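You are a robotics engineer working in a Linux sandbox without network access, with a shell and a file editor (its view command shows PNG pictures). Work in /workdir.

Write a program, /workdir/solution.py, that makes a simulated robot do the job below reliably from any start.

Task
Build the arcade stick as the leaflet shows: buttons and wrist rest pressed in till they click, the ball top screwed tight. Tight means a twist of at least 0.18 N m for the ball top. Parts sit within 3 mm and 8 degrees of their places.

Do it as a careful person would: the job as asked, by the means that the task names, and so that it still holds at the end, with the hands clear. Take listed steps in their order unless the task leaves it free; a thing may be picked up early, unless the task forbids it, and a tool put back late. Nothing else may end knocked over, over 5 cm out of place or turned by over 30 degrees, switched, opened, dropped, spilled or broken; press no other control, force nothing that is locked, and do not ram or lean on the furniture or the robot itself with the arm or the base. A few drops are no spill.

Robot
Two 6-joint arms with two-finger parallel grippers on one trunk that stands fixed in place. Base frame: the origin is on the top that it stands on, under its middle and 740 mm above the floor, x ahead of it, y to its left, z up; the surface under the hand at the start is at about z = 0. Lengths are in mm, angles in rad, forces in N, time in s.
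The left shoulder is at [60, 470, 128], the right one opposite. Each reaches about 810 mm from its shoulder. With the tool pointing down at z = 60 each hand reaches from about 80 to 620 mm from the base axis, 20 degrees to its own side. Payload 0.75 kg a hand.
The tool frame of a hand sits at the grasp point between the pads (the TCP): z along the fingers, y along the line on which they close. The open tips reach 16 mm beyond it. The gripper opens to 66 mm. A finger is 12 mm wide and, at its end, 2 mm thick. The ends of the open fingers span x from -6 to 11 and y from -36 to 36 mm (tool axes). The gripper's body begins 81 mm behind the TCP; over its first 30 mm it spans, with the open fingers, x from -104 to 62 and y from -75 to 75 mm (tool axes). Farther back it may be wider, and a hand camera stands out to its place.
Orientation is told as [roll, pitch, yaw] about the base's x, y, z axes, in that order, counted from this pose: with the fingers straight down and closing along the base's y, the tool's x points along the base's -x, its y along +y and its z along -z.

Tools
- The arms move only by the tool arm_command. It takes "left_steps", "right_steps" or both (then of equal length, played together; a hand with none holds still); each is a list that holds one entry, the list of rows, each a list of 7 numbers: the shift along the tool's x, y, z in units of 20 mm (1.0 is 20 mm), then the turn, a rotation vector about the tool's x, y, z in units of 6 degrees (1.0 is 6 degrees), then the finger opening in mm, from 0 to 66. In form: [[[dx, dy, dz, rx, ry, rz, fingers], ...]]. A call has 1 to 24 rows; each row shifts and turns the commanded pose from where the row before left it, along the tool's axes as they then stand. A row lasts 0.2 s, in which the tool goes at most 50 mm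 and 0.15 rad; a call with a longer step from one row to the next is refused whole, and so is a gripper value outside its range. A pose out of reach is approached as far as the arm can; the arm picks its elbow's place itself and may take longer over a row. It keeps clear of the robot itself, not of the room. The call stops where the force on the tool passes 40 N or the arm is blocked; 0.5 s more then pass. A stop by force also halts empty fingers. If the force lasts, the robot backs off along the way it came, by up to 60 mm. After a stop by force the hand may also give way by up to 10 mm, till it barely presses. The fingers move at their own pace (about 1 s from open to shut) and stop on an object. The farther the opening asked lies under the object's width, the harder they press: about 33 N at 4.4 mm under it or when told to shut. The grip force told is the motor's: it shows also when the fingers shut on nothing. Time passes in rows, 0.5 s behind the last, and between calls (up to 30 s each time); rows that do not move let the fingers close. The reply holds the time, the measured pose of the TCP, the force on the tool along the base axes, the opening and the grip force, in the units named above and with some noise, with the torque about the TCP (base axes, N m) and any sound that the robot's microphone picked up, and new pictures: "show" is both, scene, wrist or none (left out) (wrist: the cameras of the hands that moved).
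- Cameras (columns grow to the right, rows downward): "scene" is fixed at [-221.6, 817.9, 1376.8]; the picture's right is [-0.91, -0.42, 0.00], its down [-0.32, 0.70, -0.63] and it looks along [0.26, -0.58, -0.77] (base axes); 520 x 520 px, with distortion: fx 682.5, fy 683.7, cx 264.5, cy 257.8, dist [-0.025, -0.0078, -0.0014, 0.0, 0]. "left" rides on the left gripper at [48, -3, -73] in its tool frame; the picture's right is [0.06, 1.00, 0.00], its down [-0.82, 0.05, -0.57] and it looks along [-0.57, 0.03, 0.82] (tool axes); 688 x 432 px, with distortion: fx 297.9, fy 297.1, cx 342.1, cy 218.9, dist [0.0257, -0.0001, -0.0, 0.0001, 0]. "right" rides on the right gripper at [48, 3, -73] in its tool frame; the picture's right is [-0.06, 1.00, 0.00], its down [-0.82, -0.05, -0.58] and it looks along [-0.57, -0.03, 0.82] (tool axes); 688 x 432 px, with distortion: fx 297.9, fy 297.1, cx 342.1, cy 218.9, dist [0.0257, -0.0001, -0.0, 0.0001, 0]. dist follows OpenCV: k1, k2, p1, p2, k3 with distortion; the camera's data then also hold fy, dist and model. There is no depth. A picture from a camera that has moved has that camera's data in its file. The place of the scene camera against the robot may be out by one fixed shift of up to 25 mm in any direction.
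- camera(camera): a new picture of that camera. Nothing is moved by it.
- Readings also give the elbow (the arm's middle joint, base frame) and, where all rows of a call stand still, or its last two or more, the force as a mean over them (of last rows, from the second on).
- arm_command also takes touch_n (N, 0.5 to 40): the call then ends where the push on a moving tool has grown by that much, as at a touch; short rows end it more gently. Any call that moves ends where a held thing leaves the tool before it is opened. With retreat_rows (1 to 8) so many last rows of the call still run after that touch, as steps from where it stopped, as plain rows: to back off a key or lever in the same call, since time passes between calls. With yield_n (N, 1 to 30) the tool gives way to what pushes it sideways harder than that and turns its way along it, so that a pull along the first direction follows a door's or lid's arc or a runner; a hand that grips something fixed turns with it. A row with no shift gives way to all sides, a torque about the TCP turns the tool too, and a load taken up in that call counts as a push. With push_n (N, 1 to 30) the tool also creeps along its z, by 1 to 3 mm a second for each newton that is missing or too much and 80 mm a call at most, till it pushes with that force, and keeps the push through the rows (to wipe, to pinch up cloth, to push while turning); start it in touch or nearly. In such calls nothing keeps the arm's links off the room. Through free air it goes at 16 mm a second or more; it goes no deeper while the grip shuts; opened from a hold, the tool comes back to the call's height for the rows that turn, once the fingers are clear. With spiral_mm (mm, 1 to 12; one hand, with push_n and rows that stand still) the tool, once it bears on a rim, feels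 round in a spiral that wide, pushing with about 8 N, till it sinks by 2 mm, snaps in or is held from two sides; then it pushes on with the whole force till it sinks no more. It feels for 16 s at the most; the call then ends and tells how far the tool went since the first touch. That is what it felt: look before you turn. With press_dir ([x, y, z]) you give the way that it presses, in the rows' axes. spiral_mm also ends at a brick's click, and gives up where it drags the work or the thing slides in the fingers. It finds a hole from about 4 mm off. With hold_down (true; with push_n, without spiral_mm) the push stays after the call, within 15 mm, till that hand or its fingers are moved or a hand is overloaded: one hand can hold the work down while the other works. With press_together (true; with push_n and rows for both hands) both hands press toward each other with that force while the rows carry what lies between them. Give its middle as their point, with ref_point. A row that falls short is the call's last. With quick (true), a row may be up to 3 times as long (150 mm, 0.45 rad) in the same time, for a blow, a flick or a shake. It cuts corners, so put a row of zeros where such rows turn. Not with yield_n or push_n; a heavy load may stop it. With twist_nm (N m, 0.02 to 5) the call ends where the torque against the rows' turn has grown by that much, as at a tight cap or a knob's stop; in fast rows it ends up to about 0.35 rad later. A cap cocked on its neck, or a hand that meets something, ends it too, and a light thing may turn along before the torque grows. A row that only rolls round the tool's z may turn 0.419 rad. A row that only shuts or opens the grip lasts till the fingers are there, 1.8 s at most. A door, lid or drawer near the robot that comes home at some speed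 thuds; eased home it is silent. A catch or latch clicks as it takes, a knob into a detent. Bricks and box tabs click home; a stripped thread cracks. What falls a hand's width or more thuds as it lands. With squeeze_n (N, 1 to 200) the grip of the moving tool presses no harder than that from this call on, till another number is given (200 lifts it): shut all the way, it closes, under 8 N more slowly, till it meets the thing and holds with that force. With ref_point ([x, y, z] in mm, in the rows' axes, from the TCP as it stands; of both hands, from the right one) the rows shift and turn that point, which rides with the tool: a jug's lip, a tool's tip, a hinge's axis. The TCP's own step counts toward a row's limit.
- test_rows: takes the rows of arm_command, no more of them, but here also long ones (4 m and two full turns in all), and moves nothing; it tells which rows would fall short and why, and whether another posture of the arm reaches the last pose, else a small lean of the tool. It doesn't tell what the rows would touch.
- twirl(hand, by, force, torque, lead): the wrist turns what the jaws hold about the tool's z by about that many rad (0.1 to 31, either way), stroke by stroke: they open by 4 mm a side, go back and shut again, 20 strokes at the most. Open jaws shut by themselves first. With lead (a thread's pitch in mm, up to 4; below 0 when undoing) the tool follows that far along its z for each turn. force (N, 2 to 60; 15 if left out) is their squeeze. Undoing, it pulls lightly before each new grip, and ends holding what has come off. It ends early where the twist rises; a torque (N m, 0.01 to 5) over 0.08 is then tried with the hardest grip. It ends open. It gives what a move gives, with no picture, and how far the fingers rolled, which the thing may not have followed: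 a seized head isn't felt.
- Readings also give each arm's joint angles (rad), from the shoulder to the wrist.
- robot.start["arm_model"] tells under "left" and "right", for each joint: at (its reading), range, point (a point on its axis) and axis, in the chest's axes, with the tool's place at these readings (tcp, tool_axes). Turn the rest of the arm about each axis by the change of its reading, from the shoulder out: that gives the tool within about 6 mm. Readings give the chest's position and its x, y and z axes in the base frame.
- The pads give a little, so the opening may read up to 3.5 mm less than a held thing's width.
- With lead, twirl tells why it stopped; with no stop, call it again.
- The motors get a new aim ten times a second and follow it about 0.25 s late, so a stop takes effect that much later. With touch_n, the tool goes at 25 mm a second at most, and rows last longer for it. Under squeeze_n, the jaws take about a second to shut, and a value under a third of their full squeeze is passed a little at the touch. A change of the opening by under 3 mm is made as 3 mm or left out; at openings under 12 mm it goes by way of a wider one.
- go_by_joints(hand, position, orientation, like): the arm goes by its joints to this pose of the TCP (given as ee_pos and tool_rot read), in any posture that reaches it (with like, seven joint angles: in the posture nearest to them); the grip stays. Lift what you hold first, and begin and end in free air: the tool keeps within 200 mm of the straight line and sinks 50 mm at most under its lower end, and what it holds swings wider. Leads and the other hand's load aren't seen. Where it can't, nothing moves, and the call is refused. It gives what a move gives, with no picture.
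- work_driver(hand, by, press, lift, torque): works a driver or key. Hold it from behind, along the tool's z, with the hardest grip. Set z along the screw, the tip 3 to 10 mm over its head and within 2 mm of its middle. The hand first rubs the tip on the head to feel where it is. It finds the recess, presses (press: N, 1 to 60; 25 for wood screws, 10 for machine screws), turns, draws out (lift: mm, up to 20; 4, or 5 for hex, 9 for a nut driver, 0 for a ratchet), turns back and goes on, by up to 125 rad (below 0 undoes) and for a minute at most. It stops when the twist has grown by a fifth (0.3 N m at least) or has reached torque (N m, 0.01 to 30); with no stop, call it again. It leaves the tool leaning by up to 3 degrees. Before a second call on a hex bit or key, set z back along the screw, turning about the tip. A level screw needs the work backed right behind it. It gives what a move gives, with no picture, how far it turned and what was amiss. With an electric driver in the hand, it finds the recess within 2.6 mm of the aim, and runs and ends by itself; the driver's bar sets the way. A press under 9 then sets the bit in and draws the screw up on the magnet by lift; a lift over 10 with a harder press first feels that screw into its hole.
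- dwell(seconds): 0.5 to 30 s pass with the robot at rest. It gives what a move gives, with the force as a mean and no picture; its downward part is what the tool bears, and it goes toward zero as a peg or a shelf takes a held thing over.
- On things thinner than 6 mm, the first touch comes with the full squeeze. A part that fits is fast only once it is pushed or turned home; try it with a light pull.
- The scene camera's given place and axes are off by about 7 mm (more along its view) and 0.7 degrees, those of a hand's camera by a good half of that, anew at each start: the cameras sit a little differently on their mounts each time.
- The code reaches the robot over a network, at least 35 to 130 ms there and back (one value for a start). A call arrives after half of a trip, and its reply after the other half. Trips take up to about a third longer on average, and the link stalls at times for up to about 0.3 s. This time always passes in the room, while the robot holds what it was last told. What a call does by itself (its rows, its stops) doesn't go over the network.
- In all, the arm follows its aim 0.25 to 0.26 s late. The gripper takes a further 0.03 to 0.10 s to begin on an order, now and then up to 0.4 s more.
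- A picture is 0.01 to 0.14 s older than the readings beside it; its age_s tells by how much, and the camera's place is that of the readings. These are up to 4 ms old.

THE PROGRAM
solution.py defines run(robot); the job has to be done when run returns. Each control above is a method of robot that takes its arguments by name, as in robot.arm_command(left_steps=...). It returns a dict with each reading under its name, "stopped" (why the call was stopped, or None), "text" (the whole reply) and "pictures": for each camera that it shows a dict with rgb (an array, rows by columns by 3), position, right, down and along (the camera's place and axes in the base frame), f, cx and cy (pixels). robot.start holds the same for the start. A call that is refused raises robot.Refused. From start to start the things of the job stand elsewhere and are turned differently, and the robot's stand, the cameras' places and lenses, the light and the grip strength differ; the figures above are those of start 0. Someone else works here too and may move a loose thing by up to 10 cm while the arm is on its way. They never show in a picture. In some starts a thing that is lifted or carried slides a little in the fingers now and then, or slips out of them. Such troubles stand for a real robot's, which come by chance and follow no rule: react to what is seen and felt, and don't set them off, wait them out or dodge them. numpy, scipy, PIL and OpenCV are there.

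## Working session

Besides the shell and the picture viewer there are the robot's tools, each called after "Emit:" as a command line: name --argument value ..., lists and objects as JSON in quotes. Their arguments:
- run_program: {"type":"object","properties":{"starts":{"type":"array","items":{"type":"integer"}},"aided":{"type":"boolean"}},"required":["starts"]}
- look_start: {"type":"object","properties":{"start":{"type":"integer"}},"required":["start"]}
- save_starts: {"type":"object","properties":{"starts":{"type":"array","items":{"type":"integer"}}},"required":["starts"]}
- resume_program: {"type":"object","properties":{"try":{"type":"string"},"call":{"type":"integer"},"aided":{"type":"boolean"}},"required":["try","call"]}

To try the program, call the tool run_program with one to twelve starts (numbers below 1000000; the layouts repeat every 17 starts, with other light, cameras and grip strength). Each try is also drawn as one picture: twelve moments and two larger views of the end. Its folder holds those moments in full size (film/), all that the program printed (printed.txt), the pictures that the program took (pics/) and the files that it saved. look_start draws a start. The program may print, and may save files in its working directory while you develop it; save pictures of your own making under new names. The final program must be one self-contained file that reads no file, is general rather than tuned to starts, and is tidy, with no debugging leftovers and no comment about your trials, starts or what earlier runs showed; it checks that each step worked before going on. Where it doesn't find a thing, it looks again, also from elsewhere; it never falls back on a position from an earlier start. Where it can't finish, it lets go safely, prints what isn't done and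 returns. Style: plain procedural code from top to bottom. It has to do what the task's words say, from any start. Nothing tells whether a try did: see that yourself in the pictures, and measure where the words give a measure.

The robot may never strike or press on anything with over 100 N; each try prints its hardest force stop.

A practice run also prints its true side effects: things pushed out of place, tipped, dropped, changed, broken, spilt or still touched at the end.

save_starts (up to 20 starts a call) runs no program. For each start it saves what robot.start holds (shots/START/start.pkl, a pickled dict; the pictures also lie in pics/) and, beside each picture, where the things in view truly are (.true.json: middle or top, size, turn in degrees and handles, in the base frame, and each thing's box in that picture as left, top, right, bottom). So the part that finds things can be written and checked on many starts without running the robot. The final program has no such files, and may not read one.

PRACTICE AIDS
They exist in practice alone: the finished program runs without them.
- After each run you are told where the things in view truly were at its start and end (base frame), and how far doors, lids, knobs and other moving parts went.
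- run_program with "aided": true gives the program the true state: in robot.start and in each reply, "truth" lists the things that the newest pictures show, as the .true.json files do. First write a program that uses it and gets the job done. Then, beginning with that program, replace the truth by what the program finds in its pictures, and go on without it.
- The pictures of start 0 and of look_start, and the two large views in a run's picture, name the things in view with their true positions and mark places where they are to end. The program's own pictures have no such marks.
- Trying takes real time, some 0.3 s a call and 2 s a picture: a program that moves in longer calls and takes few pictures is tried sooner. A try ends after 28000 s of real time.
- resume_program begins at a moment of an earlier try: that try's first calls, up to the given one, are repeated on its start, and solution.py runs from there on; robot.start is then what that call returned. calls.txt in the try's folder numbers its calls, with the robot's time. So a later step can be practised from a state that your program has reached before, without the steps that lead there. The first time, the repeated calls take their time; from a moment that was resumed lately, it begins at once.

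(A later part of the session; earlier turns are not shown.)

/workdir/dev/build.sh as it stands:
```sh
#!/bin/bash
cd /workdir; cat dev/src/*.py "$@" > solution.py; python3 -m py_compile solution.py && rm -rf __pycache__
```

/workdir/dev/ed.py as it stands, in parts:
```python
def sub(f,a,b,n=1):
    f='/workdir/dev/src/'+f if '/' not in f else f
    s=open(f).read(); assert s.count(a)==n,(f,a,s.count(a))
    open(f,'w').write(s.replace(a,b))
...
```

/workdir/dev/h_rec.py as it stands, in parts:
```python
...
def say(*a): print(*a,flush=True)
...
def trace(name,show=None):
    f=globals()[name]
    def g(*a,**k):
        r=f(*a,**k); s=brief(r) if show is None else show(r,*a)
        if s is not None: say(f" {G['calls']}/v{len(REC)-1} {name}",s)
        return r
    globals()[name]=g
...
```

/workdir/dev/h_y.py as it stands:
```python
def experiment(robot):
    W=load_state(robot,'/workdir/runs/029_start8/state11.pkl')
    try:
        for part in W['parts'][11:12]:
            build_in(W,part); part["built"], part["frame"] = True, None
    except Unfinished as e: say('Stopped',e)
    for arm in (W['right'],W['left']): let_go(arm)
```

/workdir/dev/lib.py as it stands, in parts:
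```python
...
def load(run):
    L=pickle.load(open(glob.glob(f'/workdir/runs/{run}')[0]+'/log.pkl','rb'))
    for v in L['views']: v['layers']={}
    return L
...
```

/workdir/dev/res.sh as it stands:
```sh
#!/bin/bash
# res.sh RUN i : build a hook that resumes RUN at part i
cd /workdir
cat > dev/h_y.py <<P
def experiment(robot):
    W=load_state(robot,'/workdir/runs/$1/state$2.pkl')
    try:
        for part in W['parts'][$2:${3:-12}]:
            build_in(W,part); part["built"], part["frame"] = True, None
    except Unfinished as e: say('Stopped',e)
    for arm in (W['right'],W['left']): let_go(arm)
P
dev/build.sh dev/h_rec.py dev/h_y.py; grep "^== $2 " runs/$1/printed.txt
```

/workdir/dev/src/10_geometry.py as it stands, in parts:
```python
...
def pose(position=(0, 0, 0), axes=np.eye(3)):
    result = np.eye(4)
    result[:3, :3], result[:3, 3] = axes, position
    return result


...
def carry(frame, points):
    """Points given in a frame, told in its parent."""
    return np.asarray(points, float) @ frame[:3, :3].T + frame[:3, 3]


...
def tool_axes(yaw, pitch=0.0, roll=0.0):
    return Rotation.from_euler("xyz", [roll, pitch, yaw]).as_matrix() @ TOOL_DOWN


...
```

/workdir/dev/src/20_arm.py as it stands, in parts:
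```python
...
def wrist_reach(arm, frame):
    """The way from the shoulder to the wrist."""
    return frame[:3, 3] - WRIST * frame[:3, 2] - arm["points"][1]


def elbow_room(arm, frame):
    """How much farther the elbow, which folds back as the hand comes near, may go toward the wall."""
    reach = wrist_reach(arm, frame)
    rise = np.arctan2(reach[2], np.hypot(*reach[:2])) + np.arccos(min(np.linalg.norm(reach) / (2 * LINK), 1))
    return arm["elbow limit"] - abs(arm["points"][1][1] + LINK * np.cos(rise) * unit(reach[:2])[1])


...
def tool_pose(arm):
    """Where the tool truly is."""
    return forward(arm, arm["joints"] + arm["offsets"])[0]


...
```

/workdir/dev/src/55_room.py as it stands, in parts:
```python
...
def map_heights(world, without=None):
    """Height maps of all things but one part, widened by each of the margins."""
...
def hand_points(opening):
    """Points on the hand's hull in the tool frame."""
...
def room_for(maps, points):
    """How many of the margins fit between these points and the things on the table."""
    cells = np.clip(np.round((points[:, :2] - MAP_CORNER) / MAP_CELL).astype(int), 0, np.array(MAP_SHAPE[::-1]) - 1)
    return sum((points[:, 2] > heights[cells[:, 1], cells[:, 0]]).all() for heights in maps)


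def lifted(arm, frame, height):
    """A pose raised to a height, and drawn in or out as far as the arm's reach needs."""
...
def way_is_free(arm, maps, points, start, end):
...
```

```bash
cd /workdir; cat dev/src/70*.py dev/src/75*.py
```

```text
# ---------------------------------------------------------------- taking parts and setting them down

# For each kind: the point on its axis that is gripped, where that point lies in the tool frame,
# and how far the hand may lean when it builds the part in.
GRIPS = {
    "arcade button": (5.0, (3.0, 0, 10.5), 0.46),
    "menu button": (5.0, (3.0, 0, 10.5), 0.46),
    "wrist rest": (2.0, (3.0, 0, 11.5), 0.05),
    "sleeve": (7.0, (3.0, 0, 10.0), 0.2),
    "dust disc": (0.0, (3.0, 0, 11.5), 0.2),
    "ball top": (0.0, (0.0, 0, 7.0), 0.07),
}
YAWS = np.radians(np.arange(-180, 180, 15))
PITCHES = (0.0, -0.15, 0.15, -0.3, 0.3, -0.45, 0.45, -0.6, 0.6, -0.75, 0.75)
HOVER = 45.0
# The thin disc is gripped gently, all else with the full force.
SQUEEZE = {"dust disc": 12}
# What it costs to have room for only so many of the margins.
CRAMPED = (np.inf, 12, 6, 3, 1.5, 0.5, 0)


def is_endwise(kind, hold):
    """Whether a part is held by its ends."""
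    return kind != "ball top" and abs(hold[1, 2]) > 0.7


def toward_hand(kind, frame, axes):
    """A part's pose, told end for end where it is the same both ways and its top points away from the hand."""
    flip = kind in ("sleeve", "dust disc") and frame[:3, 2] @ axes[:, 2] > 0
    return frame @ np.diag([-1.0, 1, -1, 1]) if flip else frame


def grasp_pose(kind, frame, axes):
    """The tool's pose, with these axes, that grips a resting part."""
    along, point, _ = GRIPS[kind]
    along *= not is_endwise(kind, axes.T @ frame[:3, :3])
    tool = pose(carry(toward_hand(kind, frame, axes), along * UP) - axes @ point, axes)
    floor = carry(frame, CLOUDS[kind])[:, 2].min()
    if kind == "dust disc":
        floor = -np.inf if abs(floor - PEG_SHOULDER) < 4 or floor > CASE_TOP + 15 else floor - 1.3
    elif floor > CASE_TOP - 20:
        floor = max(floor, CASE_TOP)
    return shifted(tool, max(floor + 1.0 - carry(tool, [TIP_FRONT, TIP_REAR])[:, 2].min(), 0) * UP)


def breadth(kind, hold):
    """How wide a part is between the fingers."""
    return np.ptp(CLOUDS[kind] @ hold[1, :3])


def backed(tool, distance):
    return tool @ pose(-distance * UP)


def lean_of(hold):
    """The hand's pitch at which the part that it holds is upright."""
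    return np.arctan2(hold[0, 2], -hold[2, 2])


def upright_axes(hold, yaw):
    """The tool's axes, at a yaw, at which the part that it holds is upright."""
    return turn(yaw * UP) @ turn_onto(TOOL_DOWN @ hold[:3, 2], UP) @ TOOL_DOWN


def can_build(world, arm, kind, hold, allowance=0.0):
    """Whether a part can be built in as this hand holds it."""
    return arm is world["right"] and angle_between(hold[:3, 2], -UP) < GRIPS[kind][2] + allowance


def ease(arm, tool):
    """A cost for the wrist's turn from the middle of its range and for stretching; None out of reach."""
    joints = posture(arm, tool)
    return None if joints is None else 0.25 * joints[5] ** 2 + 3 * max(0.6 - joints[2], 0)


def plan_grasp(world, part):
    """The best grasp of a part: the arm, the tool's axes and the opening; None if there is none."""
    kind, frame, maps, best = part["kind"], part["frame"], map_heights(world, part), (np.inf, None)
    way = frame[:3, 0] if kind == "wrist rest" else frame[:3, 2]
    quarters = (0, 2) if kind in ("wrist rest", "ball top") else range(4)
    yaws = YAWS if np.hypot(*way[:2]) < 0.04 else np.arctan2(way[1], way[0]) + np.pi / 2 * np.array(quarters)
    for arm, yaw, pitch in product((world["right"], world["left"]), yaws, PITCHES[:3] if kind == "wrist rest" else PITCHES):
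        axes = tool_axes(yaw, pitch)
        tool = grasp_pose(kind, frame, axes)
        costs = [ease(arm, place) for place in (tool, backed(tool, HOVER))]
        if None in costs:
            continue
        hold = inverse(tool) @ toward_hand(kind, frame, axes)
        cost = max(costs) + 4 * abs(pitch) + 8 * sum(np.abs(tool - other).max() < 12 and angle_between(axes[:, 0], other[:3, 0]) < 0.6
                                                     for other in part["blocked"])
        if not can_build(world, arm, kind, hold):
            cost += 25 if is_endwise(kind, hold) else 5 + 8 * max(abs(lean_of(hold)) - 0.7, 0)
        for gap in (20, 14, 9):
            opening = breadth(kind, hold) + gap
            room = min(room_for(maps, carry(backed(tool, back), hand_points(wide)))
                       for back, wide in ((0, opening), (HOVER / 2, opening), (HOVER, OPEN)))
            if cost + 0.1 * (20 - gap) + CRAMPED[room] < best[0]:
                best = (cost + 0.1 * (20 - gap) + CRAMPED[room], (arm, axes, opening))
    return best[1]


def hand_view(view):
    """A view with its camera told in the tool frame."""
    return dict(view, camera=view["mount"], blocks=(), held=True)


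def measure_hold(view, part):
    """Where a part sits in the fingers, from a view of that hand and where it sat before; None if it is not seen."""
    kind, best = part["kind"], (0.45, None)
    slack = {"wrist rest": (5, 0.1, 0, 0, 0, 1), "ball top": (5, 0.5, 1, 0, 0, 0)}.get(kind, (5, 0.5, 2, 0, 4, 0))
    for shift in ((0, 0, 0), (0, 0, 4), (4, 0, 0), (-4, 0, 0))[:1 if kind == "wrist rest" else 4]:
        fitted, ((fit, shown),) = fit_part([hand_view(view)], part, shifted(part["hold"], shift), slack, (12, 8, 5, 3, 2))
        if fit / (shown + 3) > best[0] + 0.03:
            best = (fit / (shown + 3), fitted)
        if best[0] > 0.75:
            break
    return best[1]


def see_part(world, view, part):
    """A resting part's pose as a close view shows it, or None where it is not about where it was."""
    mark_blocks(world, [view])
    kind, before = part["kind"], part["frame"]
    frame = pose(lying(kind, before[:3, 3], floor_under(world, before[:3, 3], part), before[:3, 2])[:3, 3], before[:3, :3])
    frame = fit_part([view], part, frame, (10, 10, 0, 0, 0, 10 * has_heading(kind, frame)), (24, 16, 10, 6))[0]
    mark, frame = judge([view], part, frame)
    return frame if mark > (0.3 if np.linalg.norm((frame - before)[:2, 3]) < 3 else 0.55) else None


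def ball_turn(view, before, frame):
    """The ball's axes from the hole that a view shows, or else from how far it has rolled off its side."""
    hole = find_hole(view, frame[:3, 3])[1]
    if hole is not None:
        return turn_onto(UP, -hole)
    return turn(np.cross(UP, (frame - before)[:3, 3]) / BALL * (before[2, 2] < 0.95)) @ before[:3, :3]


def look_closely(world, arm, part, axes):
    """A resting part's pose as the hand sees it from just above its grasp, or None."""
    tool = grasp_pose(part["kind"], part["frame"], axes)
    for aside in (40, 20, 0) if part["kind"] == "sleeve" and part["frame"][2, 2] > 0.7 else (0, 30):
        if travel(world, arm, backed(tool, HOVER) @ pose((aside, 0, 0))):
            view = look(arm)
            frame = see_part(world, view, part)
            if frame is not None:
                return pose(frame[:3, 3], ball_turn(view, part["frame"], frame)) if part["kind"] == "ball top" else frame
    part["blocked"].append(tool)
    return None


def still_holds(arm, part):
    """Whether a part is still between the fingers; if not, notes where it was lost."""
    if part["hold"] is not None and arm["width"] < 0.55 * breadth(part["kind"], part["hold"]):
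        print(f"The {part['name']} slipped out of the fingers.")
        part["hold"], part["last seen"] = None, tool_pose(arm)[:3, 3] * (1, 1, 0)
    return part["hold"] is not None


def pick(world, arm, part, axes, opening):
    """Looks at a part from close by, takes it and lifts it; tells whether the hand has it."""
    kind, before, arm["grip"] = part["kind"], part["frame"], OPEN
    part["last seen"], part["frame"] = before[:3, 3], look_closely(world, arm, part, axes)
    frame = part["frame"]
    if frame is None or np.linalg.norm((frame - before)[:3, 3]) > 9 or angle_between(frame[:3, 2], before[:3, 2]) > 0.35:
        return False
    if has_heading(kind, frame):
        axes = frame[:3, :3] @ before[:3, :3].T @ axes
    tool, arm["grip"] = grasp_pose(kind, frame, axes), opening
    if posture(arm, tool) is None:
        return False
    if move(arm, backed(tool, HOVER - 5), 15) and move(arm, backed(tool, 7), 5, touch_n=12) and settle(arm, tool, 0.9, 4):
        set_grip(arm, 0, squeeze_n=SQUEEZE.get(kind, 200))
        hold = inverse(tool_pose(arm)) @ toward_hand(kind, frame, axes)
        if -6 < arm["width"] - breadth(kind, hold) < 2.5:
            part["hold"], part["frame"] = shifted(hold, (0, -hold[1, 3], 0)), None
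            withdraw(arm, 30 * UP)
            return still_holds(arm, part)
        set_grip(arm, opening)
    part["blocked"].append(tool)
    withdraw(arm, HOVER * -axes[:, 2])
    return False


def fetch(world, part):
    """Takes a part with the hand that suits it; gives that arm, or None."""
    if part["frame"] is None:
        return None
    grasp = plan_grasp(world, part)
    if grasp is None:
        part["last seen"], part["frame"] = part["frame"][:3, 3], None
        return None
    make_way(world, grasp[0])
    return grasp[0] if pick(world, grasp[0], part, *grasp[1:]) else None


def resting_axes(kind, hold, yaw):
    """The tool's axes, at a yaw, that stand a held part up, or else lay it as a step toward that."""
    lean, most = lean_of(hold), max(PITCHES)
    if is_endwise(kind, hold):
        return tool_axes(yaw)
    if abs(lean) < most and abs(hold[1, 2]) < 0.3:
        return upright_axes(hold, yaw)
    if kind != "ball top" and abs(lean) > most + 0.25:
        lean -= np.sign(lean) * np.pi / 2
    return tool_axes(yaw, np.clip(lean, -most, most))


def plan_setting(world, arm, part):
    """The tool's pose that rests its part on a free patch of the table within the right hand's reach."""
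    kind, hold, maps, best = part["kind"], part["hold"], map_heights(world, part), (np.inf, None)
    free, clear_of_tall = (cv2.distanceTransform(np.uint8(maps[0] <= height), cv2.DIST_L2, 5) * MAP_CELL for height in (0, 30))
    cost = (np.linalg.norm(MAP_SPOTS - tool_pose(arm)[:3, 3], axis=2) / 100
            - np.minimum(free, 80) / 10 - np.minimum(clear_of_tall, 130) / 20)[::8, ::8].ravel()
    spots, hand = MAP_SPOTS[::8, ::8].reshape(-1, 3), hand_points(arm["width"] + 20)
    usable = (free[::8, ::8].ravel() > 22) & (spots[:, 0] > 130) & (spots[:, 1] > -440)
    for one, reach in ((world["right"], 520), (arm, 560)):
        away = np.linalg.norm((spots - one["points"][1])[:, :2], axis=1)
        usable &= (away < reach) & (away > 230)
    for index in np.flatnonzero(usable)[np.argsort(cost[usable])][:80]:
        for yaw in YAWS[::2]:
            axes = resting_axes(kind, hold, yaw)
            frame = lying(kind, spots[index], 0.3, axes @ hold[:3, 2])
            tool = pose(frame[:3, 3] - axes @ hold[:3, 3], axes)
            tool = shifted(tool, max(0.5 - carry(tool, hand[hand[:, 2] > 0])[:, 2].min(), 0) * UP)
            total = cost[index] + CRAMPED[room_for(maps, carry(tool, hand))]
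            if kind == "wrist rest":
                total += CRAMPED[room_for(maps, carry(tool @ hold, hull(kind)) + UP)]
            if total < best[0]:
                costs = [ease(arm, place) for place in (tool, shifted(tool, 30 * UP))]
                if None not in costs and total + max(costs) < best[0]:
                    best = (total + max(costs), tool)
    return best[1]


def set_down(world, arm, part):
    """Rests a held part on the table, as nearly upright as the hand can, and lets go."""
    kind, seen = part["kind"], measure_hold(look(arm), part)
    part["hold"] = part["hold"] if seen is None else seen
    tool = plan_setting(world, arm, part)
    if tool is None or not travel(world, arm, shifted(tool, 25 * UP), part):
        return
    if move(arm, shifted(tool, 5 * UP), 5, touch_n=10):
        lower(arm, tool, 2.5, 0.0)
    if still_holds(arm, part):
        frame = tool_pose(arm) @ part["hold"]
        if kind != "ball top" and frame[2, 2] > 0.9:
            frame[:3, :3] = turn_onto(frame[:3, 2], UP) @ frame[:3, :3]
        part["frame"], part["hold"], part["blocked"] = frame, None, []
        set_grip(arm, arm["width"] + 5)
    set_grip(arm, arm["grip"] + 12)
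    withdraw(arm, HOVER * -tool[:3, 2])


def put_away(world, arm, part):
    """Frees a hand of the part that it may still hold."""
    for _ in range(3):
        if still_holds(arm, part):
            set_down(world, arm, part)
    if part["hold"] is not None:
        raise Unfinished(f"the {part['name']} could not be set down")


# ---------------------------------------------------------------- the ball's hole

# Where the right hand holds the ball out, and how the left hand is turned to look at it.
SHOWING = pose((330, 0, 260), tool_axes(np.radians(60), -1.0))
PEERING = tool_axes(np.radians(-120), -1.0)


def find_hole(view, centre):
    """How clearly a view shows the ball's hole, a dark spot with red all round it, and its direction or None."""
    red, green, _ = colours(view).transpose(2, 0, 1) + 6
    toward = turn_onto(UP, unit(view["camera"][:3, 3] - centre))
    grid = np.radians(np.array(list(product(np.arange(-66, 67, 1.5), repeat=2))))
    grid = grid[np.hypot(*grid.T) < np.radians(66)]
    frames = toward @ Rotation.from_rotvec(np.column_stack([grid, np.zeros(len(grid))])).as_matrix()

    def ring(image, radius):
        points = centre + np.einsum("nij,kj->nki", frames, radius * spokes(12) + 16.0 * UP)
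        return sample(image, project(view, points).reshape(len(frames), -1, 2))

    dark = np.log(np.hstack([ring(red, 0.8), ring(red, 1.8)]).mean(axis=1))
    score = (np.log(np.sort(ring(red, 4.3))[:, 1]) - dark) * (np.sort(ring(red / green, 4.3))[:, 2] > 1.3)
    if score.max() < 0.25:
        return 0.0, None
    near = frames[:, :, 2] @ frames[score.argmax(), :, 2] > np.cos(0.2)
    weights = near * np.maximum(score - 0.5 * score.max(), 0)
    return score.max(), unit(weights @ frames[:, :, 2])


def inspect_ball(world, part):
    """Shows the held ball to the left camera and notes which way its hole points; tells whether that was seen."""
    right, left, found = world["right"], world["left"], []
    left["grip"] = OPEN
    if not (travel(world, right, SHOWING, part) and still_holds(right, part)
            and travel(world, left, facing(left, SHOWING[:3, 3], PEERING, 185))):
        return False
    view = look(right)
    seen = measure_hold(view, part)
    part["hold"] = part["hold"] if seen is None else seen
    found.append(find_hole(hand_view(view), part["hold"][:3, 3]))
    for roll in (0.0, 2.0, -2.0):
        if move(right, SHOWING @ pose(axes=turn(roll * UP))) and still_holds(right, part):
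            view = look(left)
            ball, ((fit, _),) = fit_part([view], part, tool_pose(right) @ part["hold"], (15, 15, 15, 0, 0, 0), (28, 18, 10, 6, 3, 2))
            score, hole = find_hole(view, ball[:3, 3])
            if fit > 15 and hole is not None:
                found.append((score, tool_pose(right)[:3, :3].T @ hole))
    make_way(world, right)
    if not still_holds(right, part):
        return False
    best = max(found, key=lambda entry: entry[0])[1]
    # An unseen hole may lie under a finger.
    hole = unit(np.array([0.0, 1.0, -0.3])) if best is None else unit(
        sum(score * way for score, way in found if way is not None and angle_between(way, best) < 0.2))
    part["hold"][:3, :3] = turn_onto(UP, -hole)
    return best is not None
```

```bash
cd /workdir; cat dev/src/80*.py dev/src/85*.py dev/src/90*.py; cat dev/h_rec.py dev/lib.py dev/ed.py
```

```text
# ---------------------------------------------------------------- building

# For each kind: how far above its seat it first meets the case or the lever, and where it is let go.
HEIGHTS = {"arcade button": (16.2, 10.0), "menu button": (16.2, 10.0), "wrist rest": (4.0, 0.5),
           "sleeve": (37.0, 4.0), "dust disc": (37.0, 8.0), "ball top": (10.0, 0.0)}
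CLICKING = ("arcade button", "menu button", "wrist rest")
CLOSED_TIPS = np.array([3.3, 0.0, 15.8])


def see_case(world, view, parts):
    """The case's pose as a close view shows it, or None where it is not about where it was."""
    case, edges, share = fit_case(view, world["case"], (12, 8, 5, 3, 2, 2), parts)
    near = np.linalg.norm(carry(case, BOX_CORNERS) - carry(world["case"], BOX_CORNERS), axis=1).max() < 9
    return case if near and share > 0.58 and len(edges[0]) > 40 else None


def release_room(maps, part, tool):
    """How high over its seat a part is let go, so that the fingers clear its neighbours, and their room there."""
    kind, lowest = part["kind"], HEIGHTS[part["kind"]][1]
    for height in (lowest, lowest + 1.5, lowest + 3) if kind in GROOVES else (lowest,):
        room = room_for(maps, carry(shifted(tool, height * UP), hand_points(breadth(kind, part["hold"]) + 8)))
        if room > 0:
            break
    return height, room


def seat_options(world, part):
    """The poses of the right hand that would hold a part in its seat, the best first."""
    arm, kind, hold, maps, options = world["right"], part["kind"], part["hold"], map_heights(world, part), []
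    (entry, lowest), yaws, view = HEIGHTS[kind], YAWS, make_view(arm, arm["lens"])
    clear = clear_of_fingers(view) & ~cover(view, [(kind, view["tool"] @ hold)])
    points, _, names = case_edges()
    points = points[~np.isin(names, [other["edges"] for other in world["parts"] if other["built"]])]
    if kind == "wrist rest":
        yaws = yaw_of(world["case"]) - yaw_of(pose(axes=upright_axes(hold, 0.0)) @ hold) + np.array([0, np.pi])
    for yaw in yaws:
        axes = upright_axes(hold, yaw)
        tool = pose(carry(world["case"], part["seat"]) - axes @ hold[:3, 3], axes)
        (release, room), cost = release_room(maps, part, tool), ease(arm, shifted(tool, (entry + 25) * UP))
        if room > 0 and cost is not None:
            shown = inside(clear, project(view, carry(world["case"], points), shifted(tool, (entry + 15) * UP) @ arm["mount"]))
            options.append((cost + release - lowest + CRAMPED[min(room + 2, 6)] - min(shown.sum(), 180) / 45, tool))
    return [tool for _, tool in sorted(options, key=lambda option: option[0])]


def line_up(world, part):
    """Carries a part over its seat and looks at both; gives the tool's pose that seats it, or None."""
    arm, kind, unseen = world["right"], part["kind"], 0
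    for attempt in range(4):
        options = seat_options(world, part)
        if not options:
            return None
        tool = options[min(2 * attempt, len(options) - 1)]
        arrived = travel(world, arm, shifted(tool, (HEIGHTS[kind][0] + 15 + 25 * unseen) * UP), part)
        if not still_holds(arm, part):
            return None
        if not arrived:
            continue
        view = look(arm)
        hold = measure_hold(view, part)
        if hold is None:
            return None
        part["hold"], case = hold, see_case(world, view, world["parts"])
        if not can_build(world, arm, kind, hold, 0.06):
            return None
        if case is not None:
            axes = turn_onto(tool[:3, :3] @ hold[:3, 2], UP) @ tool[:3, :3]
            if kind == "wrist rest":
                axes = turn(UP * wrapped(2 * (yaw_of(case) - yaw_of(pose(axes=axes) @ hold))) / 2) @ axes
            return pose(carry(case, part["seat"]) - axes @ hold[:3, 3], axes)
        unseen += 1
        if unseen == 2:
            world["case lost"] = True
            return None
    return None


def lower(arm, tool, first, last):
    """Lowers the hand from one height over a pose to another; tells whether nothing held it up."""
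    for height in np.linspace(first, last, int(np.ceil((first - last) / 2.5)) + 1):
        goal = shifted(tool, height * UP)
        if not move(arm, goal, 3) or tool_pose(arm)[2, 3] - goal[2, 3] > (1.5 if arm["force"][2] > 4.5 else 3.5):
            return False
    return True


def push_along(arm, steps, **options):
    """Keeps the hand pushing while it takes these steps along its x and y."""
    send(arm, [[x / 20, y / 20, 0.0, 0.0, 0.0, 0.0, arm["grip"]] for x, y in steps], **options)
    arm["aim"], arm["adrift"] = arm["joints"].copy(), True


def feel_for_seat(arm):
    """Lets the hand feel round for the seat of a part that bears on a rim."""
    push_along(arm, [(0, 0)] * 2, push_n=8, spiral_mm=4)


def slide_in(arm):
    """Works the free end of the wrist rest into the recess, then slides it along until the other end follows."""
    wiggle = [(0, 1.5), (0, 1.5), (0, -2), (0, -2), (0, -2), (0, 1.5), (0, 1.5)]
    push_along(arm, [(0, 0)] * 3 + wiggle + [(-2, 0)] * 6 + wiggle + [(0, 0)], push_n=5)


def insert(world, part, tool):
    """Lowers a lined-up part into its seat and lets go; tells whether it went in."""
    arm, entry = world["right"], HEIGHTS[part["kind"]][0]
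    release = release_room(map_heights(world, part), part, tool)[0]
    start = tool @ pose((4, 0, 0)) if part is world["rest"] else tool
    move(arm, shifted(start, (entry + 12) * UP), 15)
    settle(arm, shifted(start, (entry + 4) * UP), 0.3)
    down = lower(arm, start, entry + 1.5, release)
    if part is world["rest"]:
        slide_in(arm)
    elif not down and still_holds(arm, part):
        feel_for_seat(arm)
    if not still_holds(arm, part) or tool_pose(arm)[2, 3] - tool[2, 3] > release + 2.2:
        withdraw(arm, (entry + 15) * UP)
        return False
    set_grip(arm, arm["width"] + 9)
    part["hold"] = None
    withdraw(arm, (tool[2, 3] + entry + 30 - tool_pose(arm)[2, 3]) * UP)
    return True


def is_seated(world, view, part):
    """Whether a view shows a part in its seat."""
    case = see_case(world, view, [dict(other, built=True) if other is part else other for other in world["parts"]])
    if case is None:
        return False
    world["case close by"], seat, view["blocks"] = case, case @ pose(part["seat"] + max(part["proud"], 0) * UP), ()
    frame, ((fit, shown),) = fit_part([view], part, seat, (3, 3, 1, 0, 0, 0), (6, 4, 2.5))
    return fit > 0.5 * shown > 5 and np.linalg.norm((frame - seat)[:3, 3]) < 3


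def in_own_seat(world, part):
    return np.linalg.norm(part["frame"][:3, 3] - carry(world["case"], part["seat"])) < 8 and part["frame"][2, 2] > 0.9


def clicked(arm):
    return any("snap" in sound or "click" in sound for sound in arm["heard"])


def press(world, part):
    """Presses the part below the hand home with the closed fingers; tells whether it clicked."""
    arm = world["right"]
    if clicked(arm):
        return True
    spot = carry(world["case close by"], part["seat"] + CLOUDS[part["kind"]][:, 2].max() * UP)
    axes = tool_pose(arm)[:3, :3]
    tool = pose(spot - axes @ CLOSED_TIPS, axes)
    set_grip(arm, 0)
    if move(arm, shifted(tool, 12 * UP), 10) and settle(arm, shifted(tool, 4 * UP), 0.8, 4):
        for depth in np.arange(0, 20, 1.6):
            if clicked(arm) or not move(arm, shifted(tool, -depth * UP), 2, False) or arm["force"][2] > 35:
                break
    withdraw(arm, 35 * UP)
    return clicked(arm)


# ---------------------------------------------------------------- screwing the ball on

# The wrist's angle at the start of a stroke, and the stroke.
STROKE_START, STROKE = -2.6, 4.7
# The thread's pitch, and how far above its seat the ball lies on the thread's start.
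THREAD_PITCH, THREAD_START = 1.0, 5.3
# The twist beyond the wrist's friction to which the ball is turned, in N m: half as much again as tight.
TIGHT = 0.27
# How the ball is held once it is on its thread.
CENTRED = pose((0, 0, 7), TOOL_DOWN)


def twist(arm, hold, angle, **options):
    """Turns the hand clockwise about the ball, along the thread if it grips; tells whether nothing stopped it."""
    ball, sink = forward(arm, arm["aim"])[0] @ hold, THREAD_PITCH / (2 * np.pi) * (arm["grip"] == 0)
    frames = [ball @ pose(-share * sink * UP, turn(-share * UP)) @ inverse(hold)
              for share in np.linspace(0, angle, int(abs(angle) / (0.25 if hold is CENTRED else 0.14)) + 2)]
    arm["aim"] = solve_joints(arm, frames[-1], arm["aim"] + angle * np.eye(6)[5])
    return send(arm, rows_along(frames, arm["grip"]) + still_rows(arm, 1), **options)


def wound_back(arm, tool, hold):
    """A pose of the tool, turned about the ball so that the wrist has a whole stroke ahead of it."""
    joints = posture(arm, tool)
    wrist = arm["joints"][5] if joints is None else joints[5]
    return tool @ hold @ pose(axes=turn((wrist - STROKE_START) * UP)) @ inverse(hold)


def stroke(arm, part, hold, frictions):
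    """Turns the gripped ball on by a stroke and lets go; tells whether its twist showed it to be tight."""
    before, shown = arm["joints"][5], 0
    if twist(arm, hold, STROKE, twist_nm=0.12):
        frictions.append(arm["twist"])
    else:
        for _ in range(14):
            if shown < 2 and arm["width"] > 30 and arm["joints"][5] < STROKE_START + STROKE + 0.7:
                twist(arm, hold, 0.05)
                shown = (shown + 1) * (arm["twist"] - max(np.median(frictions), 0.05) > TIGHT)
    part["proud"] -= THREAD_PITCH * (arm["joints"][5] - before) / (2 * np.pi)
    set_grip(arm, 48)
    return shown == 2


def set_on_stud(world, part, tool):
    """Lowers the lined-up ball onto the stud, gives it a first turn and lets go; tells whether it went on."""
    arm, entry, hold = world["right"], HEIGHTS["ball top"][0], part["hold"]
    tool, part["proud"] = wound_back(arm, tool, hold), 0.0
    move(arm, shifted(tool, (entry + 12) * UP))
    for aside in (0 * UP, 0 * UP, *1.3 * spokes(6)):
        place = shifted(tool, aside)
        settle(arm, shifted(place, (entry + 4) * UP), 0.3)
        if lower(arm, place, entry + 1.5, 0.0) or not still_holds(arm, part):
            break
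        if tool_pose(arm)[2, 3] - tool[2, 3] < THREAD_START + 2:
            part["hold"], part["proud"] = None, THREAD_START
            stroke(arm, part, hold, [0.05])
            break
        move(arm, shifted(place, (entry + 7) * UP), 3, False)
    withdraw(arm, 35 * UP)
    return part["proud"] > 0


def screw_home(world, part):
    """Screws the ball below the hand on, gripping it anew by sight for each stroke; tells whether it is tight."""
    arm, frictions, tight = world["right"], [0.05], False
    spot = carry(world["case close by"], part["seat"])
    upright = turn_onto(tool_pose(arm)[:3, 2], -UP) @ tool_pose(arm)[:3, :3]
    axes = wound_back(arm, pose(spot + 40 * UP, upright), CENTRED)[:3, :3]
    move(arm, pose(spot + 40 * UP, axes))
    for _ in range(16):
        ball, view = pose(spot + max(part["proud"], 0) * UP), look(arm)
        ball, ((fit, shown),) = fit_part([view], part, ball, (8, 8, 0, 0, 0, 0), (24, 14, 8, 4, 2))
        spot[:2] = ball[:2, 3]
        if not (fit > 0.5 * shown > 5 and settle(arm, pose(ball[:3, 3] + CENTRED[2, 3] * UP, axes), 0.7, 8)):
            break
        set_grip(arm, 0, squeeze_n=200)
        tight = stroke(arm, part, CENTRED, frictions)
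        if tight:
            break
        if arm["adrift"]:
            withdraw(arm, 30 * UP)
        twist(arm, CENTRED, STROKE_START - arm["joints"][5])
    set_grip(arm, OPEN)
    withdraw(arm, 35 * UP)
    return tight and part["proud"] < 1


# ---------------------------------------------------------------- the job

def install(world, part):
    """Puts the part that the right hand holds in its seat; tells whether that worked."""
    if part["kind"] == "ball top":
        if not (inspect_ball(world, part) and can_build(world, world["right"], "ball top", part["hold"], 0.06)):
            return False
    tool = line_up(world, part)
    if tool is None:
        return False
    return set_on_stud(world, part, tool) if part["kind"] == "ball top" else insert(world, part, tool)


def make_fast(world, part):
    """Makes sure that a part lies in its seat, and presses or screws it home; tells whether it is built in."""
    arm, kind = world["right"], part["kind"]
    seat = carry(world["case"], part["seat"])
    make_way(world, arm)
    set_grip(arm, OPEN)
    places = [pose(seat + 65 * UP + aside * axes[:, 0], axes)
              for aside in (0, 30) for axes in map(tool_axes, YAWS[::3])]
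    places = sorted((place for place in places if ease(arm, place) is not None), key=lambda place: ease(arm, place))
    over_it, efforts = np.linalg.norm(tool_pose(arm)[:3, 3] - seat) < 90, 0
    for place in [None] * int(over_it) + places[:5:2]:
        if (place is None or travel(world, arm, place)) and is_seated(world, look(arm), part):
            if screw_home(world, part) if kind == "ball top" else kind not in CLICKING or press(world, part):
                return True
            efforts, arm["grip"] = efforts + 1, OPEN
            if efforts == 2 and kind == "ball top":
                raise Unfinished("the ball top could not be screwed tight")
            if efforts == 2:
                part["frame"] = world["case"] @ pose(part["seat"] + UP)
                return False
    part["frame"], part["last seen"] = None, seat
    return False


def build_in(world, part):
    """Takes a part, by way of the table where it must change hands or be righted, and builds it in."""
    world["right"]["heard"].clear()
    for _ in range(14):
        if world["case lost"]:
            find_case_again(world)
        if part["frame"] is None:
            search(world, part)
            if in_own_seat(world, part) and make_fast(world, part):
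                return
        on_top = [other for other in world["parts"] if part is world["rest"] and other is not part
                  and other["frame"] is not None and 0 < floor_under(world, other["frame"][:3, 3], other) < PEG_SHOULDER]
        taken = on_top[0] if on_top else part
        arm = fetch(world, taken)
        if arm is None:
            continue
        if taken is part and can_build(world, arm, part["kind"], part["hold"]) and install(world, part):
            if make_fast(world, part):
                return
        put_away(world, arm, taken)
    raise Unfinished(f"the {part['name']} could not be built in")


def look_round(world):
    """Calibrates the arms and maps the table."""
    views, world["case"] = survey(world["right"], world["left"])
    world["clutter"], wall = map_clutter(views, world["case"])
    world["right"]["elbow limit"] = wall - 90
    world["board"] = find_board(views)
    find_parts(world, views, world["parts"])


def let_go(arm):
    """Opens a hand, low over whatever is under it if it still holds a part, and parks it."""
    if arm["grip"] == 0 and arm["width"] > 5:
        move(arm, shifted(tool_pose(arm), (17 - tool_pose(arm)[2, 3]) * UP), 5, touch_n=8)
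    set_grip(arm, OPEN)
    withdraw(arm, 30 * UP)
    park(arm)


def run(robot):
    parts = list_parts()
    world = {"right": make_arm(robot, "right"), "left": make_arm(robot, "left"), "case lost": False, "parts": parts,
             "rest": next(part for part in parts if part["kind"] == "wrist rest")}
    try:
        look_round(world)
        for part in parts:
            build_in(world, part)
            part["built"], part["frame"] = True, None
    except (Unfinished, robot.Refused) as trouble:
        print(f"Stopped: {trouble}. Not built in: {', '.join(part['name'] for part in parts if not part['built'])}.")
    else:
        print("The arcade stick is built.")
    for arm in (world["right"], world["left"]):
        let_go(arm)


# ---- dev recorder
import pickle,time,traceback,os
np.set_printoptions(precision=1,suppress=True,linewidth=200)
REC=[]; G={'calls':0}
def look(arm):
    reply = arm["robot"].camera(camera=arm["name"])
    v=make_view(arm, reply["pictures"][arm["name"]])
    v['truth']=reply.get('truth'); v['n']=len(REC); v['call']=G['calls']
    v['offsets']=arm['offsets'].copy(); v['by']=traceback.extract_stack()[-2].name
    if 'W' in G:
        v['case']=G['W']['case']; v['parts']=[{k:(x.copy() if hasattr(x,'copy') else x) for k,x in p.items()} for p in G['W']['parts']]
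    REC.append(v); return v
def strip_arm(a): return {k:v for k,v in a.items() if k not in('robot','reply')}
def dump(robot,**more):
    A={}
    for v in REC: A.setdefault(v['arm']['name'],strip_arm(v['arm']))
    pickle.dump(dict(start=robot.start,views=[dict(v,arm=A[v['arm']['name']],layers={}) for v in REC],arms=A,**more),open('log.pkl','wb'))
def say(*a): print(*a,flush=True)
def miss(arm,goal):
    t=tool_pose(arm); return np.r_[t[:3,3]-goal[:3,3],np.degrees(turn_vector(t[:3,:3]@goal[:3,:3].T))]
def told(arm,n=260):
    r=arm['reply']; return f"F{arm['force']} w{arm['width']} "+' '.join(l for l in r['text'].split('\n') if not any(k in l for k in('_ee_pos','_tool_rot','_wrist_force','_ft_torque','_width','_gripper_force','joint angles','_elbow','chest','time_s','truth','mean force','joints allow')))[:n]
def tr(arm,name):
    return [(t['centre'],t['tilt'],t['yaw']) for t in look(arm)['truth'] or [] if name in t['name']]
class Counted:
    def __init__(s,r): s.r=r; s.start=r.start; s.Refused=r.Refused
    def __getattr__(s,k):
        def call(**kw):
            G['calls']+=1
            if G['calls']-G.get('since',0)>G.get('limit',330): raise KeyError('too many calls')
            r=getattr(s.r,k)(**kw); G['t']=r.get('time_s',G.get('t',0))
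            for l in [l for l in r.get('text','').splitlines() if l.startswith('heard') or 'approached as far' in l]+([r['stopped']] if r.get('stopped') else []): say('   !',G['calls'],k,l[:150])
            return r
        return call
def brief(x):
    if isinstance(x,np.ndarray) and x.shape==(4,4): return f"{x[:3,3]}z{np.round(x[:3,2],2).tolist()}"
    if isinstance(x,dict): return x.get('name','')
    if isinstance(x,tuple): return ' '.join(brief(y) for y in x)
    if isinstance(x,np.ndarray) and x.shape==(3,3): return str(np.degrees(Rotation.from_matrix(x@TOOL_DOWN).as_euler('xyz')).round())
    if isinstance(x,float): return f'{x:.2f}'
    return str(x)
def trace(name,show=None):
    f=globals()[name]
    def g(*a,**k):
        r=f(*a,**k); s=brief(r) if show is None else show(r,*a)
        if s is not None: say(f" {G['calls']}/v{len(REC)-1} {name}",s)
        return r
    globals()[name]=g
for n in('plan_grasp','look_closely','measure_hold','insert','is_seated','find_case_again','plan_setting','find_hole','follow_case','make_fast','screw_home','set_on_stud'): trace(n)
trace('search',lambda r,W,p:brief(p['frame']))
trace('pick',lambda r,W,a,p,*_:f"{r} w{a['width']} {brief(p['hold'])}")
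trace('inspect_ball',lambda r,W,p:f"{r} {brief(p['hold'])}")
trace('slide_in',lambda r,a:f"{tool_pose(a)[:3,3]} {told(a,500)}")
trace('see_case',lambda r,W,v,*_:'None' if r is None else f"{(r-W['case'])[:3,3]} {np.degrees(turn_vector(r[:3,:3]@W['case'][:3,:3].T))}")
trace('lower',lambda r,a,t,*_:f"{r} {miss(a,t)} F{a['force']}")
trace('feel_for_seat',lambda r,a:f"{tool_pose(a)[:3,3]} {told(a,500)}")
trace('press',lambda r,W,*_:f"{r}")
trace('travel',lambda r,W,a,g,*_:None if r else f"FAILED {a['name']} {brief(g)}")
trace('twist',lambda r,a,h,ang:f"{r} {ang:.2f} q6 {a['joints'][5]:.2f} T {a['twist']:.2f} w{a['width']} {tool_pose(a)[:3,3]} F{a['force']}")
trace('stroke',lambda r,a,p,*_:f"{r} proud {p['proud']:.2f}")
MOVES=[]
_send=send
def send(arm,rows,**o):
    q=arm['joints'].copy(); aim=arm['aim'].copy(); ad=arm['adrift']; ok=_send(arm,rows,**o)
    MOVES.append(dict(arm=arm['name'],q0=q,aim=aim,q1=arm['joints'].copy(),o=o,n=len(rows),ok=ok,adrift=ad,call=G['calls'],F=arm['force'],goal=G.pop('goal',None),by=[f.name for f in traceback.extract_stack()[-4:-1]],lead=arm['lead'].copy()))
    return ok
_aim_for=aim_for
def aim_for(arm,goal,*a): G['goal']=goal; return _aim_for(arm,goal,*a)
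def save_state(W,name):
    pickle.dump((dict(W,right=strip_arm(W['right']),left=strip_arm(W['left'])),G['calls']),open(name+'.pkl','wb'))
_build_in=build_in
def build_in(W,p):
    G['W']=W; G['since']=G['calls']; i=[q is p for q in W['parts']].index(True); save_state(W,f'state{i}')
    say(f"== {i} {p['name']} call {G['calls']} t{G.get('t',0):.0f} {brief(p['frame'])}"); _build_in(W,p)
def load_state(robot,path):
    W,G['calls']=pickle.load(open(path,'rb')); G['since']=G['calls']
    for n in('right','left'): W[n]['robot']=robot; W[n]['reply']=robot.start
    for p in W['parts']: p.setdefault('proud',0.0)
    G['W']=W; return W
_run=run
def run(robot):
    robot=Counted(robot); t0=time.time()
    try: (globals().get('experiment') or _run)(robot)
    finally:
        say('end',G['calls'],G.get('t'),round(time.time()-t0)); W=G.get('W',{}); dump(robot,moves=MOVES,case=W.get('case'),clutter=W.get('clutter'),board=W.get('board'))
import glob,pickle,json,sys,os,time
exec(''.join(open(f).read() for f in sorted(glob.glob('/workdir/dev/src/*.py'))))
np.set_printoptions(precision=1,suppress=True,linewidth=200)
def load(run):
    L=pickle.load(open(glob.glob(f'/workdir/runs/{run}')[0]+'/log.pkl','rb'))
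    for v in L['views']: v['layers']={}
    return L
def save(name,img): cv2.imwrite(name,cv2.cvtColor(np.clip(img,0,255).astype(np.uint8),cv2.COLOR_RGB2BGR))
def truth_of(n):
    s=pickle.load(open(f'/workdir/shots/{n%17}/start.pkl','rb')); return s
def crop_fit(v,part,frame,size=200,half=None,search=2):
    c=project(v,frame[:3,3])[0]; pts,nr=outline(v,part['kind'],frame); px=project(v,carry(frame,pts))
    half=half or max(14,np.abs(px-c).max()*1.35); k=size/2/half
    M=np.array([[k,0,size/2-k*c[0]],[0,k,size/2-k*c[1]]]); im=cv2.warpAffine(v['picture']['rgb'],M,(size,size),flags=cv2.INTER_CUBIC)
    (p,f,n),sh=match_outline(v,part,frame,search)
    for q in px: cv2.circle(im,tuple(np.round(M@[*q,1]).astype(int).tolist()),1,(255,255,255),-1)
    for q in f: cv2.circle(im,tuple(np.round(M@[*q,1]).astype(int).tolist()),1,(255,0,255),-1)
    return im
def grid(ims,cols):
    ims=list(ims)+[ims[0]*0]*(-len(ims)%cols); return np.vstack([np.hstack(ims[i:i+cols]) for i in range(0,len(ims),cols)])
def moves(L,a,b):
    for m in L['moves']:
        if a<=m['call']<=b:
            arm=L['arms'][m['arm']]; t=forward(arm,m['q1']+arm['offsets'])[0]; s=''
            if m['goal'] is not None: g=forward(arm,m['goal']+arm['offsets'])[0]; s=f"miss{(t-g)[:3,3]} dq{(m['q1']-m['goal'])*1000} mv{((m['q1']-m['q0'])*1000).round()}"
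            print(m['call'],m['arm'][0],'/'.join(m['by'][-3:]),m['ok'],'A'*m['adrift'],t[:3,3],'F',m['F'],s)
def sub(f,a,b,n=1):
    f='/workdir/dev/src/'+f if '/' not in f else f
    s=open(f).read(); assert s.count(a)==n,(f,a,s.count(a))
    open(f,'w').write(s.replace(a,b))
def fn(f,name,new):
    """replace a top-level function"""
    import re
    f='/workdir/dev/src/'+f; s=open(f).read(); i=s.index('\ndef '+name+'(')+1
    m=re.search(r'\n\n\n(?=\S)|\n*\Z',s[i:]); j=i+m.start()
    if new: s=s[:i]+new.strip('\n')+s[j:]
    else: s=s[:i]+s[j:].lstrip('\n')
    open(f,'w').write(s)
```

```bash
cd /workdir; python3 - <<'E'
exec(open('dev/ed.py').read())
sub('dev/h_rec.py',"def say(*a): print(*a,flush=True)","_print=print\ndef say(*a):\n    with open('trace.txt','a') as f: _print(*a,file=f)\ndef print(*a): say('PRINT',*a); _print(*a,flush=True)")
E
cat > dev/sum.sh <<'E'
#!/bin/bash
# odd lines of runs
for r in "$@"; do echo "#### $r"; f=$r/trace.txt; [ -f $f ] || f=$r/printed.txt; grep -v "heard: snap\|twist\|stroke\|torque grew" $f | grep -n "False\|None\|FAILED\|!\|search\|PRINT\|^end\|Error\|agree\|feel_for\|find_case" | grep -v "find_hole\|follow_case" | cut -c1-170 | head -${N:-25}; done
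E
sed -i 's#runs/$1/printed.txt#runs/$1/trace.txt runs/$1/printed.txt -h 2>/dev/null#' dev/res.sh
head -50 runs/031_start106/printed.txt | cut -c1-200; ls runs/031_start106
```

```text
== 0 white menu button call 39 t61 [ 20.7 -84.2  12.8]z[0.0, 0.0, 1.0]
 39/v16 plan_grasp right [  0.  26. -60.] 47.00
 39/v16 travel FAILED right [  34.1 -107.5   66.5]z[-0.22, 0.38, -0.9]
 39/v16 travel FAILED right [ 20.6 -84.1  79.5]z[-0.22, 0.38, -0.9]
 39/v16 look_closely None
 39/v16 pick False w65.9 None
 39/v16 travel FAILED right [  14.1 -171.1  129.4]z[0.0, 0.0, -1.0]
 39/v16 travel FAILED right [  12.7 -211.3  186.7]z[0.0, 0.0, -1.0]
 39/v16 travel FAILED right [  77.3 -198.3  186.7]z[0.0, 0.0, -1.0]
 39/v16 travel FAILED right [ -49.8 -190.3  186.7]z[0.0, 0.0, -1.0]
 39/v16 travel FAILED right [ 126.7 -154.7  186.7]z[0.0, 0.0, -1.0]
 39/v16 travel FAILED right [  14.1 -201.6   98.5]z[0.0, 0.3, -0.96]
 39/v16 travel FAILED right [  12.7 -257.   141.4]z[0.0, 0.3, -0.96]
 39/v16 travel FAILED right [  73.7 -189.2   98.5]z[-0.15, 0.26, -0.96]
 39/v16 travel FAILED right [ 100.1 -237.8  141.4]z[-0.15, 0.26, -0.96]
 39/v16 travel FAILED right [ 119.1 -148.6   98.5]z[-0.26, 0.15, -0.96]
 39/v16 travel FAILED right [ 166.3 -177.5  141.4]z[-0.26, 0.15, -0.96]
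 39/v16 travel FAILED right [138.1 -90.8  98.5]z[-0.3, -0.0, -0.96]
 39/v16 travel FAILED right [193.4 -92.2 141.4]z[-0.3, -0.0, -0.96]
 39/v16 travel FAILED right [174.3  -4.7 141.4]z[-0.26, -0.15, -0.96]
 39/v16 follow_case False
 39/v16 travel FAILED right [ 300. -440.  250.]z[0.0, 0.0, -1.0]
 61/v26 follow_case True
 61/v26 search [ 19.8 -81.9  11.7]z[0.0, 0.0, 1.0]
 61/v26 plan_grasp right [  0.  26. -45.] 46.96
 63/v27 look_closely [ 20.5 -83.2  12. ]z[0.0, 0.0, 1.0]
 68/v27 pick True w25.6 [ 0.8  0.  14.8]z[0.44, 0.0, -0.9]
 68/v27 travel FAILED right [ 392.  -226.3   90.2]z[-0.42, 0.12, -0.9]
 68/v27 travel FAILED right [ 392.3 -224.4   90.2]z[-0.44, 0.0, -0.9]
 68/v27 travel FAILED right [ 392.  -222.6   90.2]z[-0.42, -0.11, -0.9]
 68/v27 travel FAILED right [ 391.3 -220.8   90.2]z[-0.38, -0.22, -0.9]
 69/v28 measure_hold [ 1.4 -0.1 14.6]z[0.44, 0.0, -0.9]
 69/v28 plan_setting [141.8 -65.3  25. ]z[-0.22, -0.38, -0.9]
 69/v28 travel FAILED right [141.8 -65.3  50. ]z[-0.22, -0.38, -0.9]
 70/v29 measure_hold [ 1.4 -0.1 14.5]z[0.44, 0.0, -0.9]
 70/v29 plan_setting [141.7 -65.3  24.9]z[-0.22, -0.38, -0.9]
 70/v29 travel FAILED right [141.7 -65.3  49.9]z[-0.22, -0.38, -0.9]
 71/v30 measure_hold [ 1.4 -0.1 14.5]z[0.44, 0.0, -0.9]
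 71/v30 plan_setting [141.8 -65.3  24.9]z[-0.22, -0.38, -0.9]
 71/v30 travel FAILED right [141.8 -65.3  49.9]z[-0.22, -0.38, -0.9]
Stopped: the white menu button could not be set down. Not built in: white menu button, green menu button, blue arcade button, yellow arcade button, red arcade button, red arcade button, blue arcade bu
   ! 72 arm_command stopped in row 11 (right hand): the force on the tool changed by as much as was asked; the commanded pose now lies on the row's line, as far along as 
end 80 144.4 130
calls.txt
film
film.png
log.pkl
pics
printed.txt
solution.py
state0.pkl
```

```bash
cd /workdir; cat > /tmp/t.py <<'E'
exec(open('dev/lib.py').read())
W,c=pickle.load(open('runs/031_start106/state0.pkl','rb'))
arm=W['right']; print(tool_pose(arm), arm['joints'], arm['elbow limit'], elbow_room(arm,tool_pose(arm)), wrist_reach(arm,tool_pose(arm)), np.linalg.norm(wrist_reach(arm,tool_pose(arm))))
maps=map_heights(W)
img=np.clip(maps[0]*2,0,255).astype(np.uint8)
img=cv2.applyColorMap(img,cv2.COLORMAP_JET)
cv2.imwrite('/tmp/a.png',cv2.resize(img.transpose(1,0,2)[::-1,::-1],None,fx=2,fy=2,interpolation=cv2.INTER_NEAREST))
pts=hand_points(66)
for h in range(150,340,15):
    s=lifted(arm,tool_pose(arm),h)
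    g=lifted(arm,pose((300,-440,250),tool_axes(0)),h)
    print(h,None if s is None else s[:3,3], None if s is None else room_for(maps,carry(s,pts)), None if s is None or g is None else way_is_free(arm,maps,pts,s,g))
E
python3 /tmp/t.py
```

```text
[[  -0.9    0.3    0.4  113.8]
 [   0.2    0.9   -0.3 -173.9]
 [  -0.4   -0.2   -0.9  171.3]
 [   0.     0.     0.     1. ]] [ 1.6  0.   1.8 -0.4  1.6  1.9] 609.0 199.0399970256958 [-21.5 352.5 219.7] 415.8871328151719
150 [ 113.8 -173.9  171.3] 4 False
165 [ 113.8 -173.9  171.3] 4 False
180 [ 113.8 -173.9  180. ] 4 False
195 [ 113.8 -173.9  195. ] 4 False
210 [ 113.8 -173.9  210. ] 4 False
225 [ 113.8 -173.9  225. ] 4 False
240 [ 113.8 -173.9  240. ] 4 False
255 [ 113.8 -173.9  255. ] 4 False
270 [ 113.8 -173.9  270. ] 4 False
285 [ 113.8 -173.9  285. ] 4 False
300 [ 113.8 -173.9  300. ] 4 False
315 [ 115.3 -197.9  315. ] 6 True
330 None None None
```

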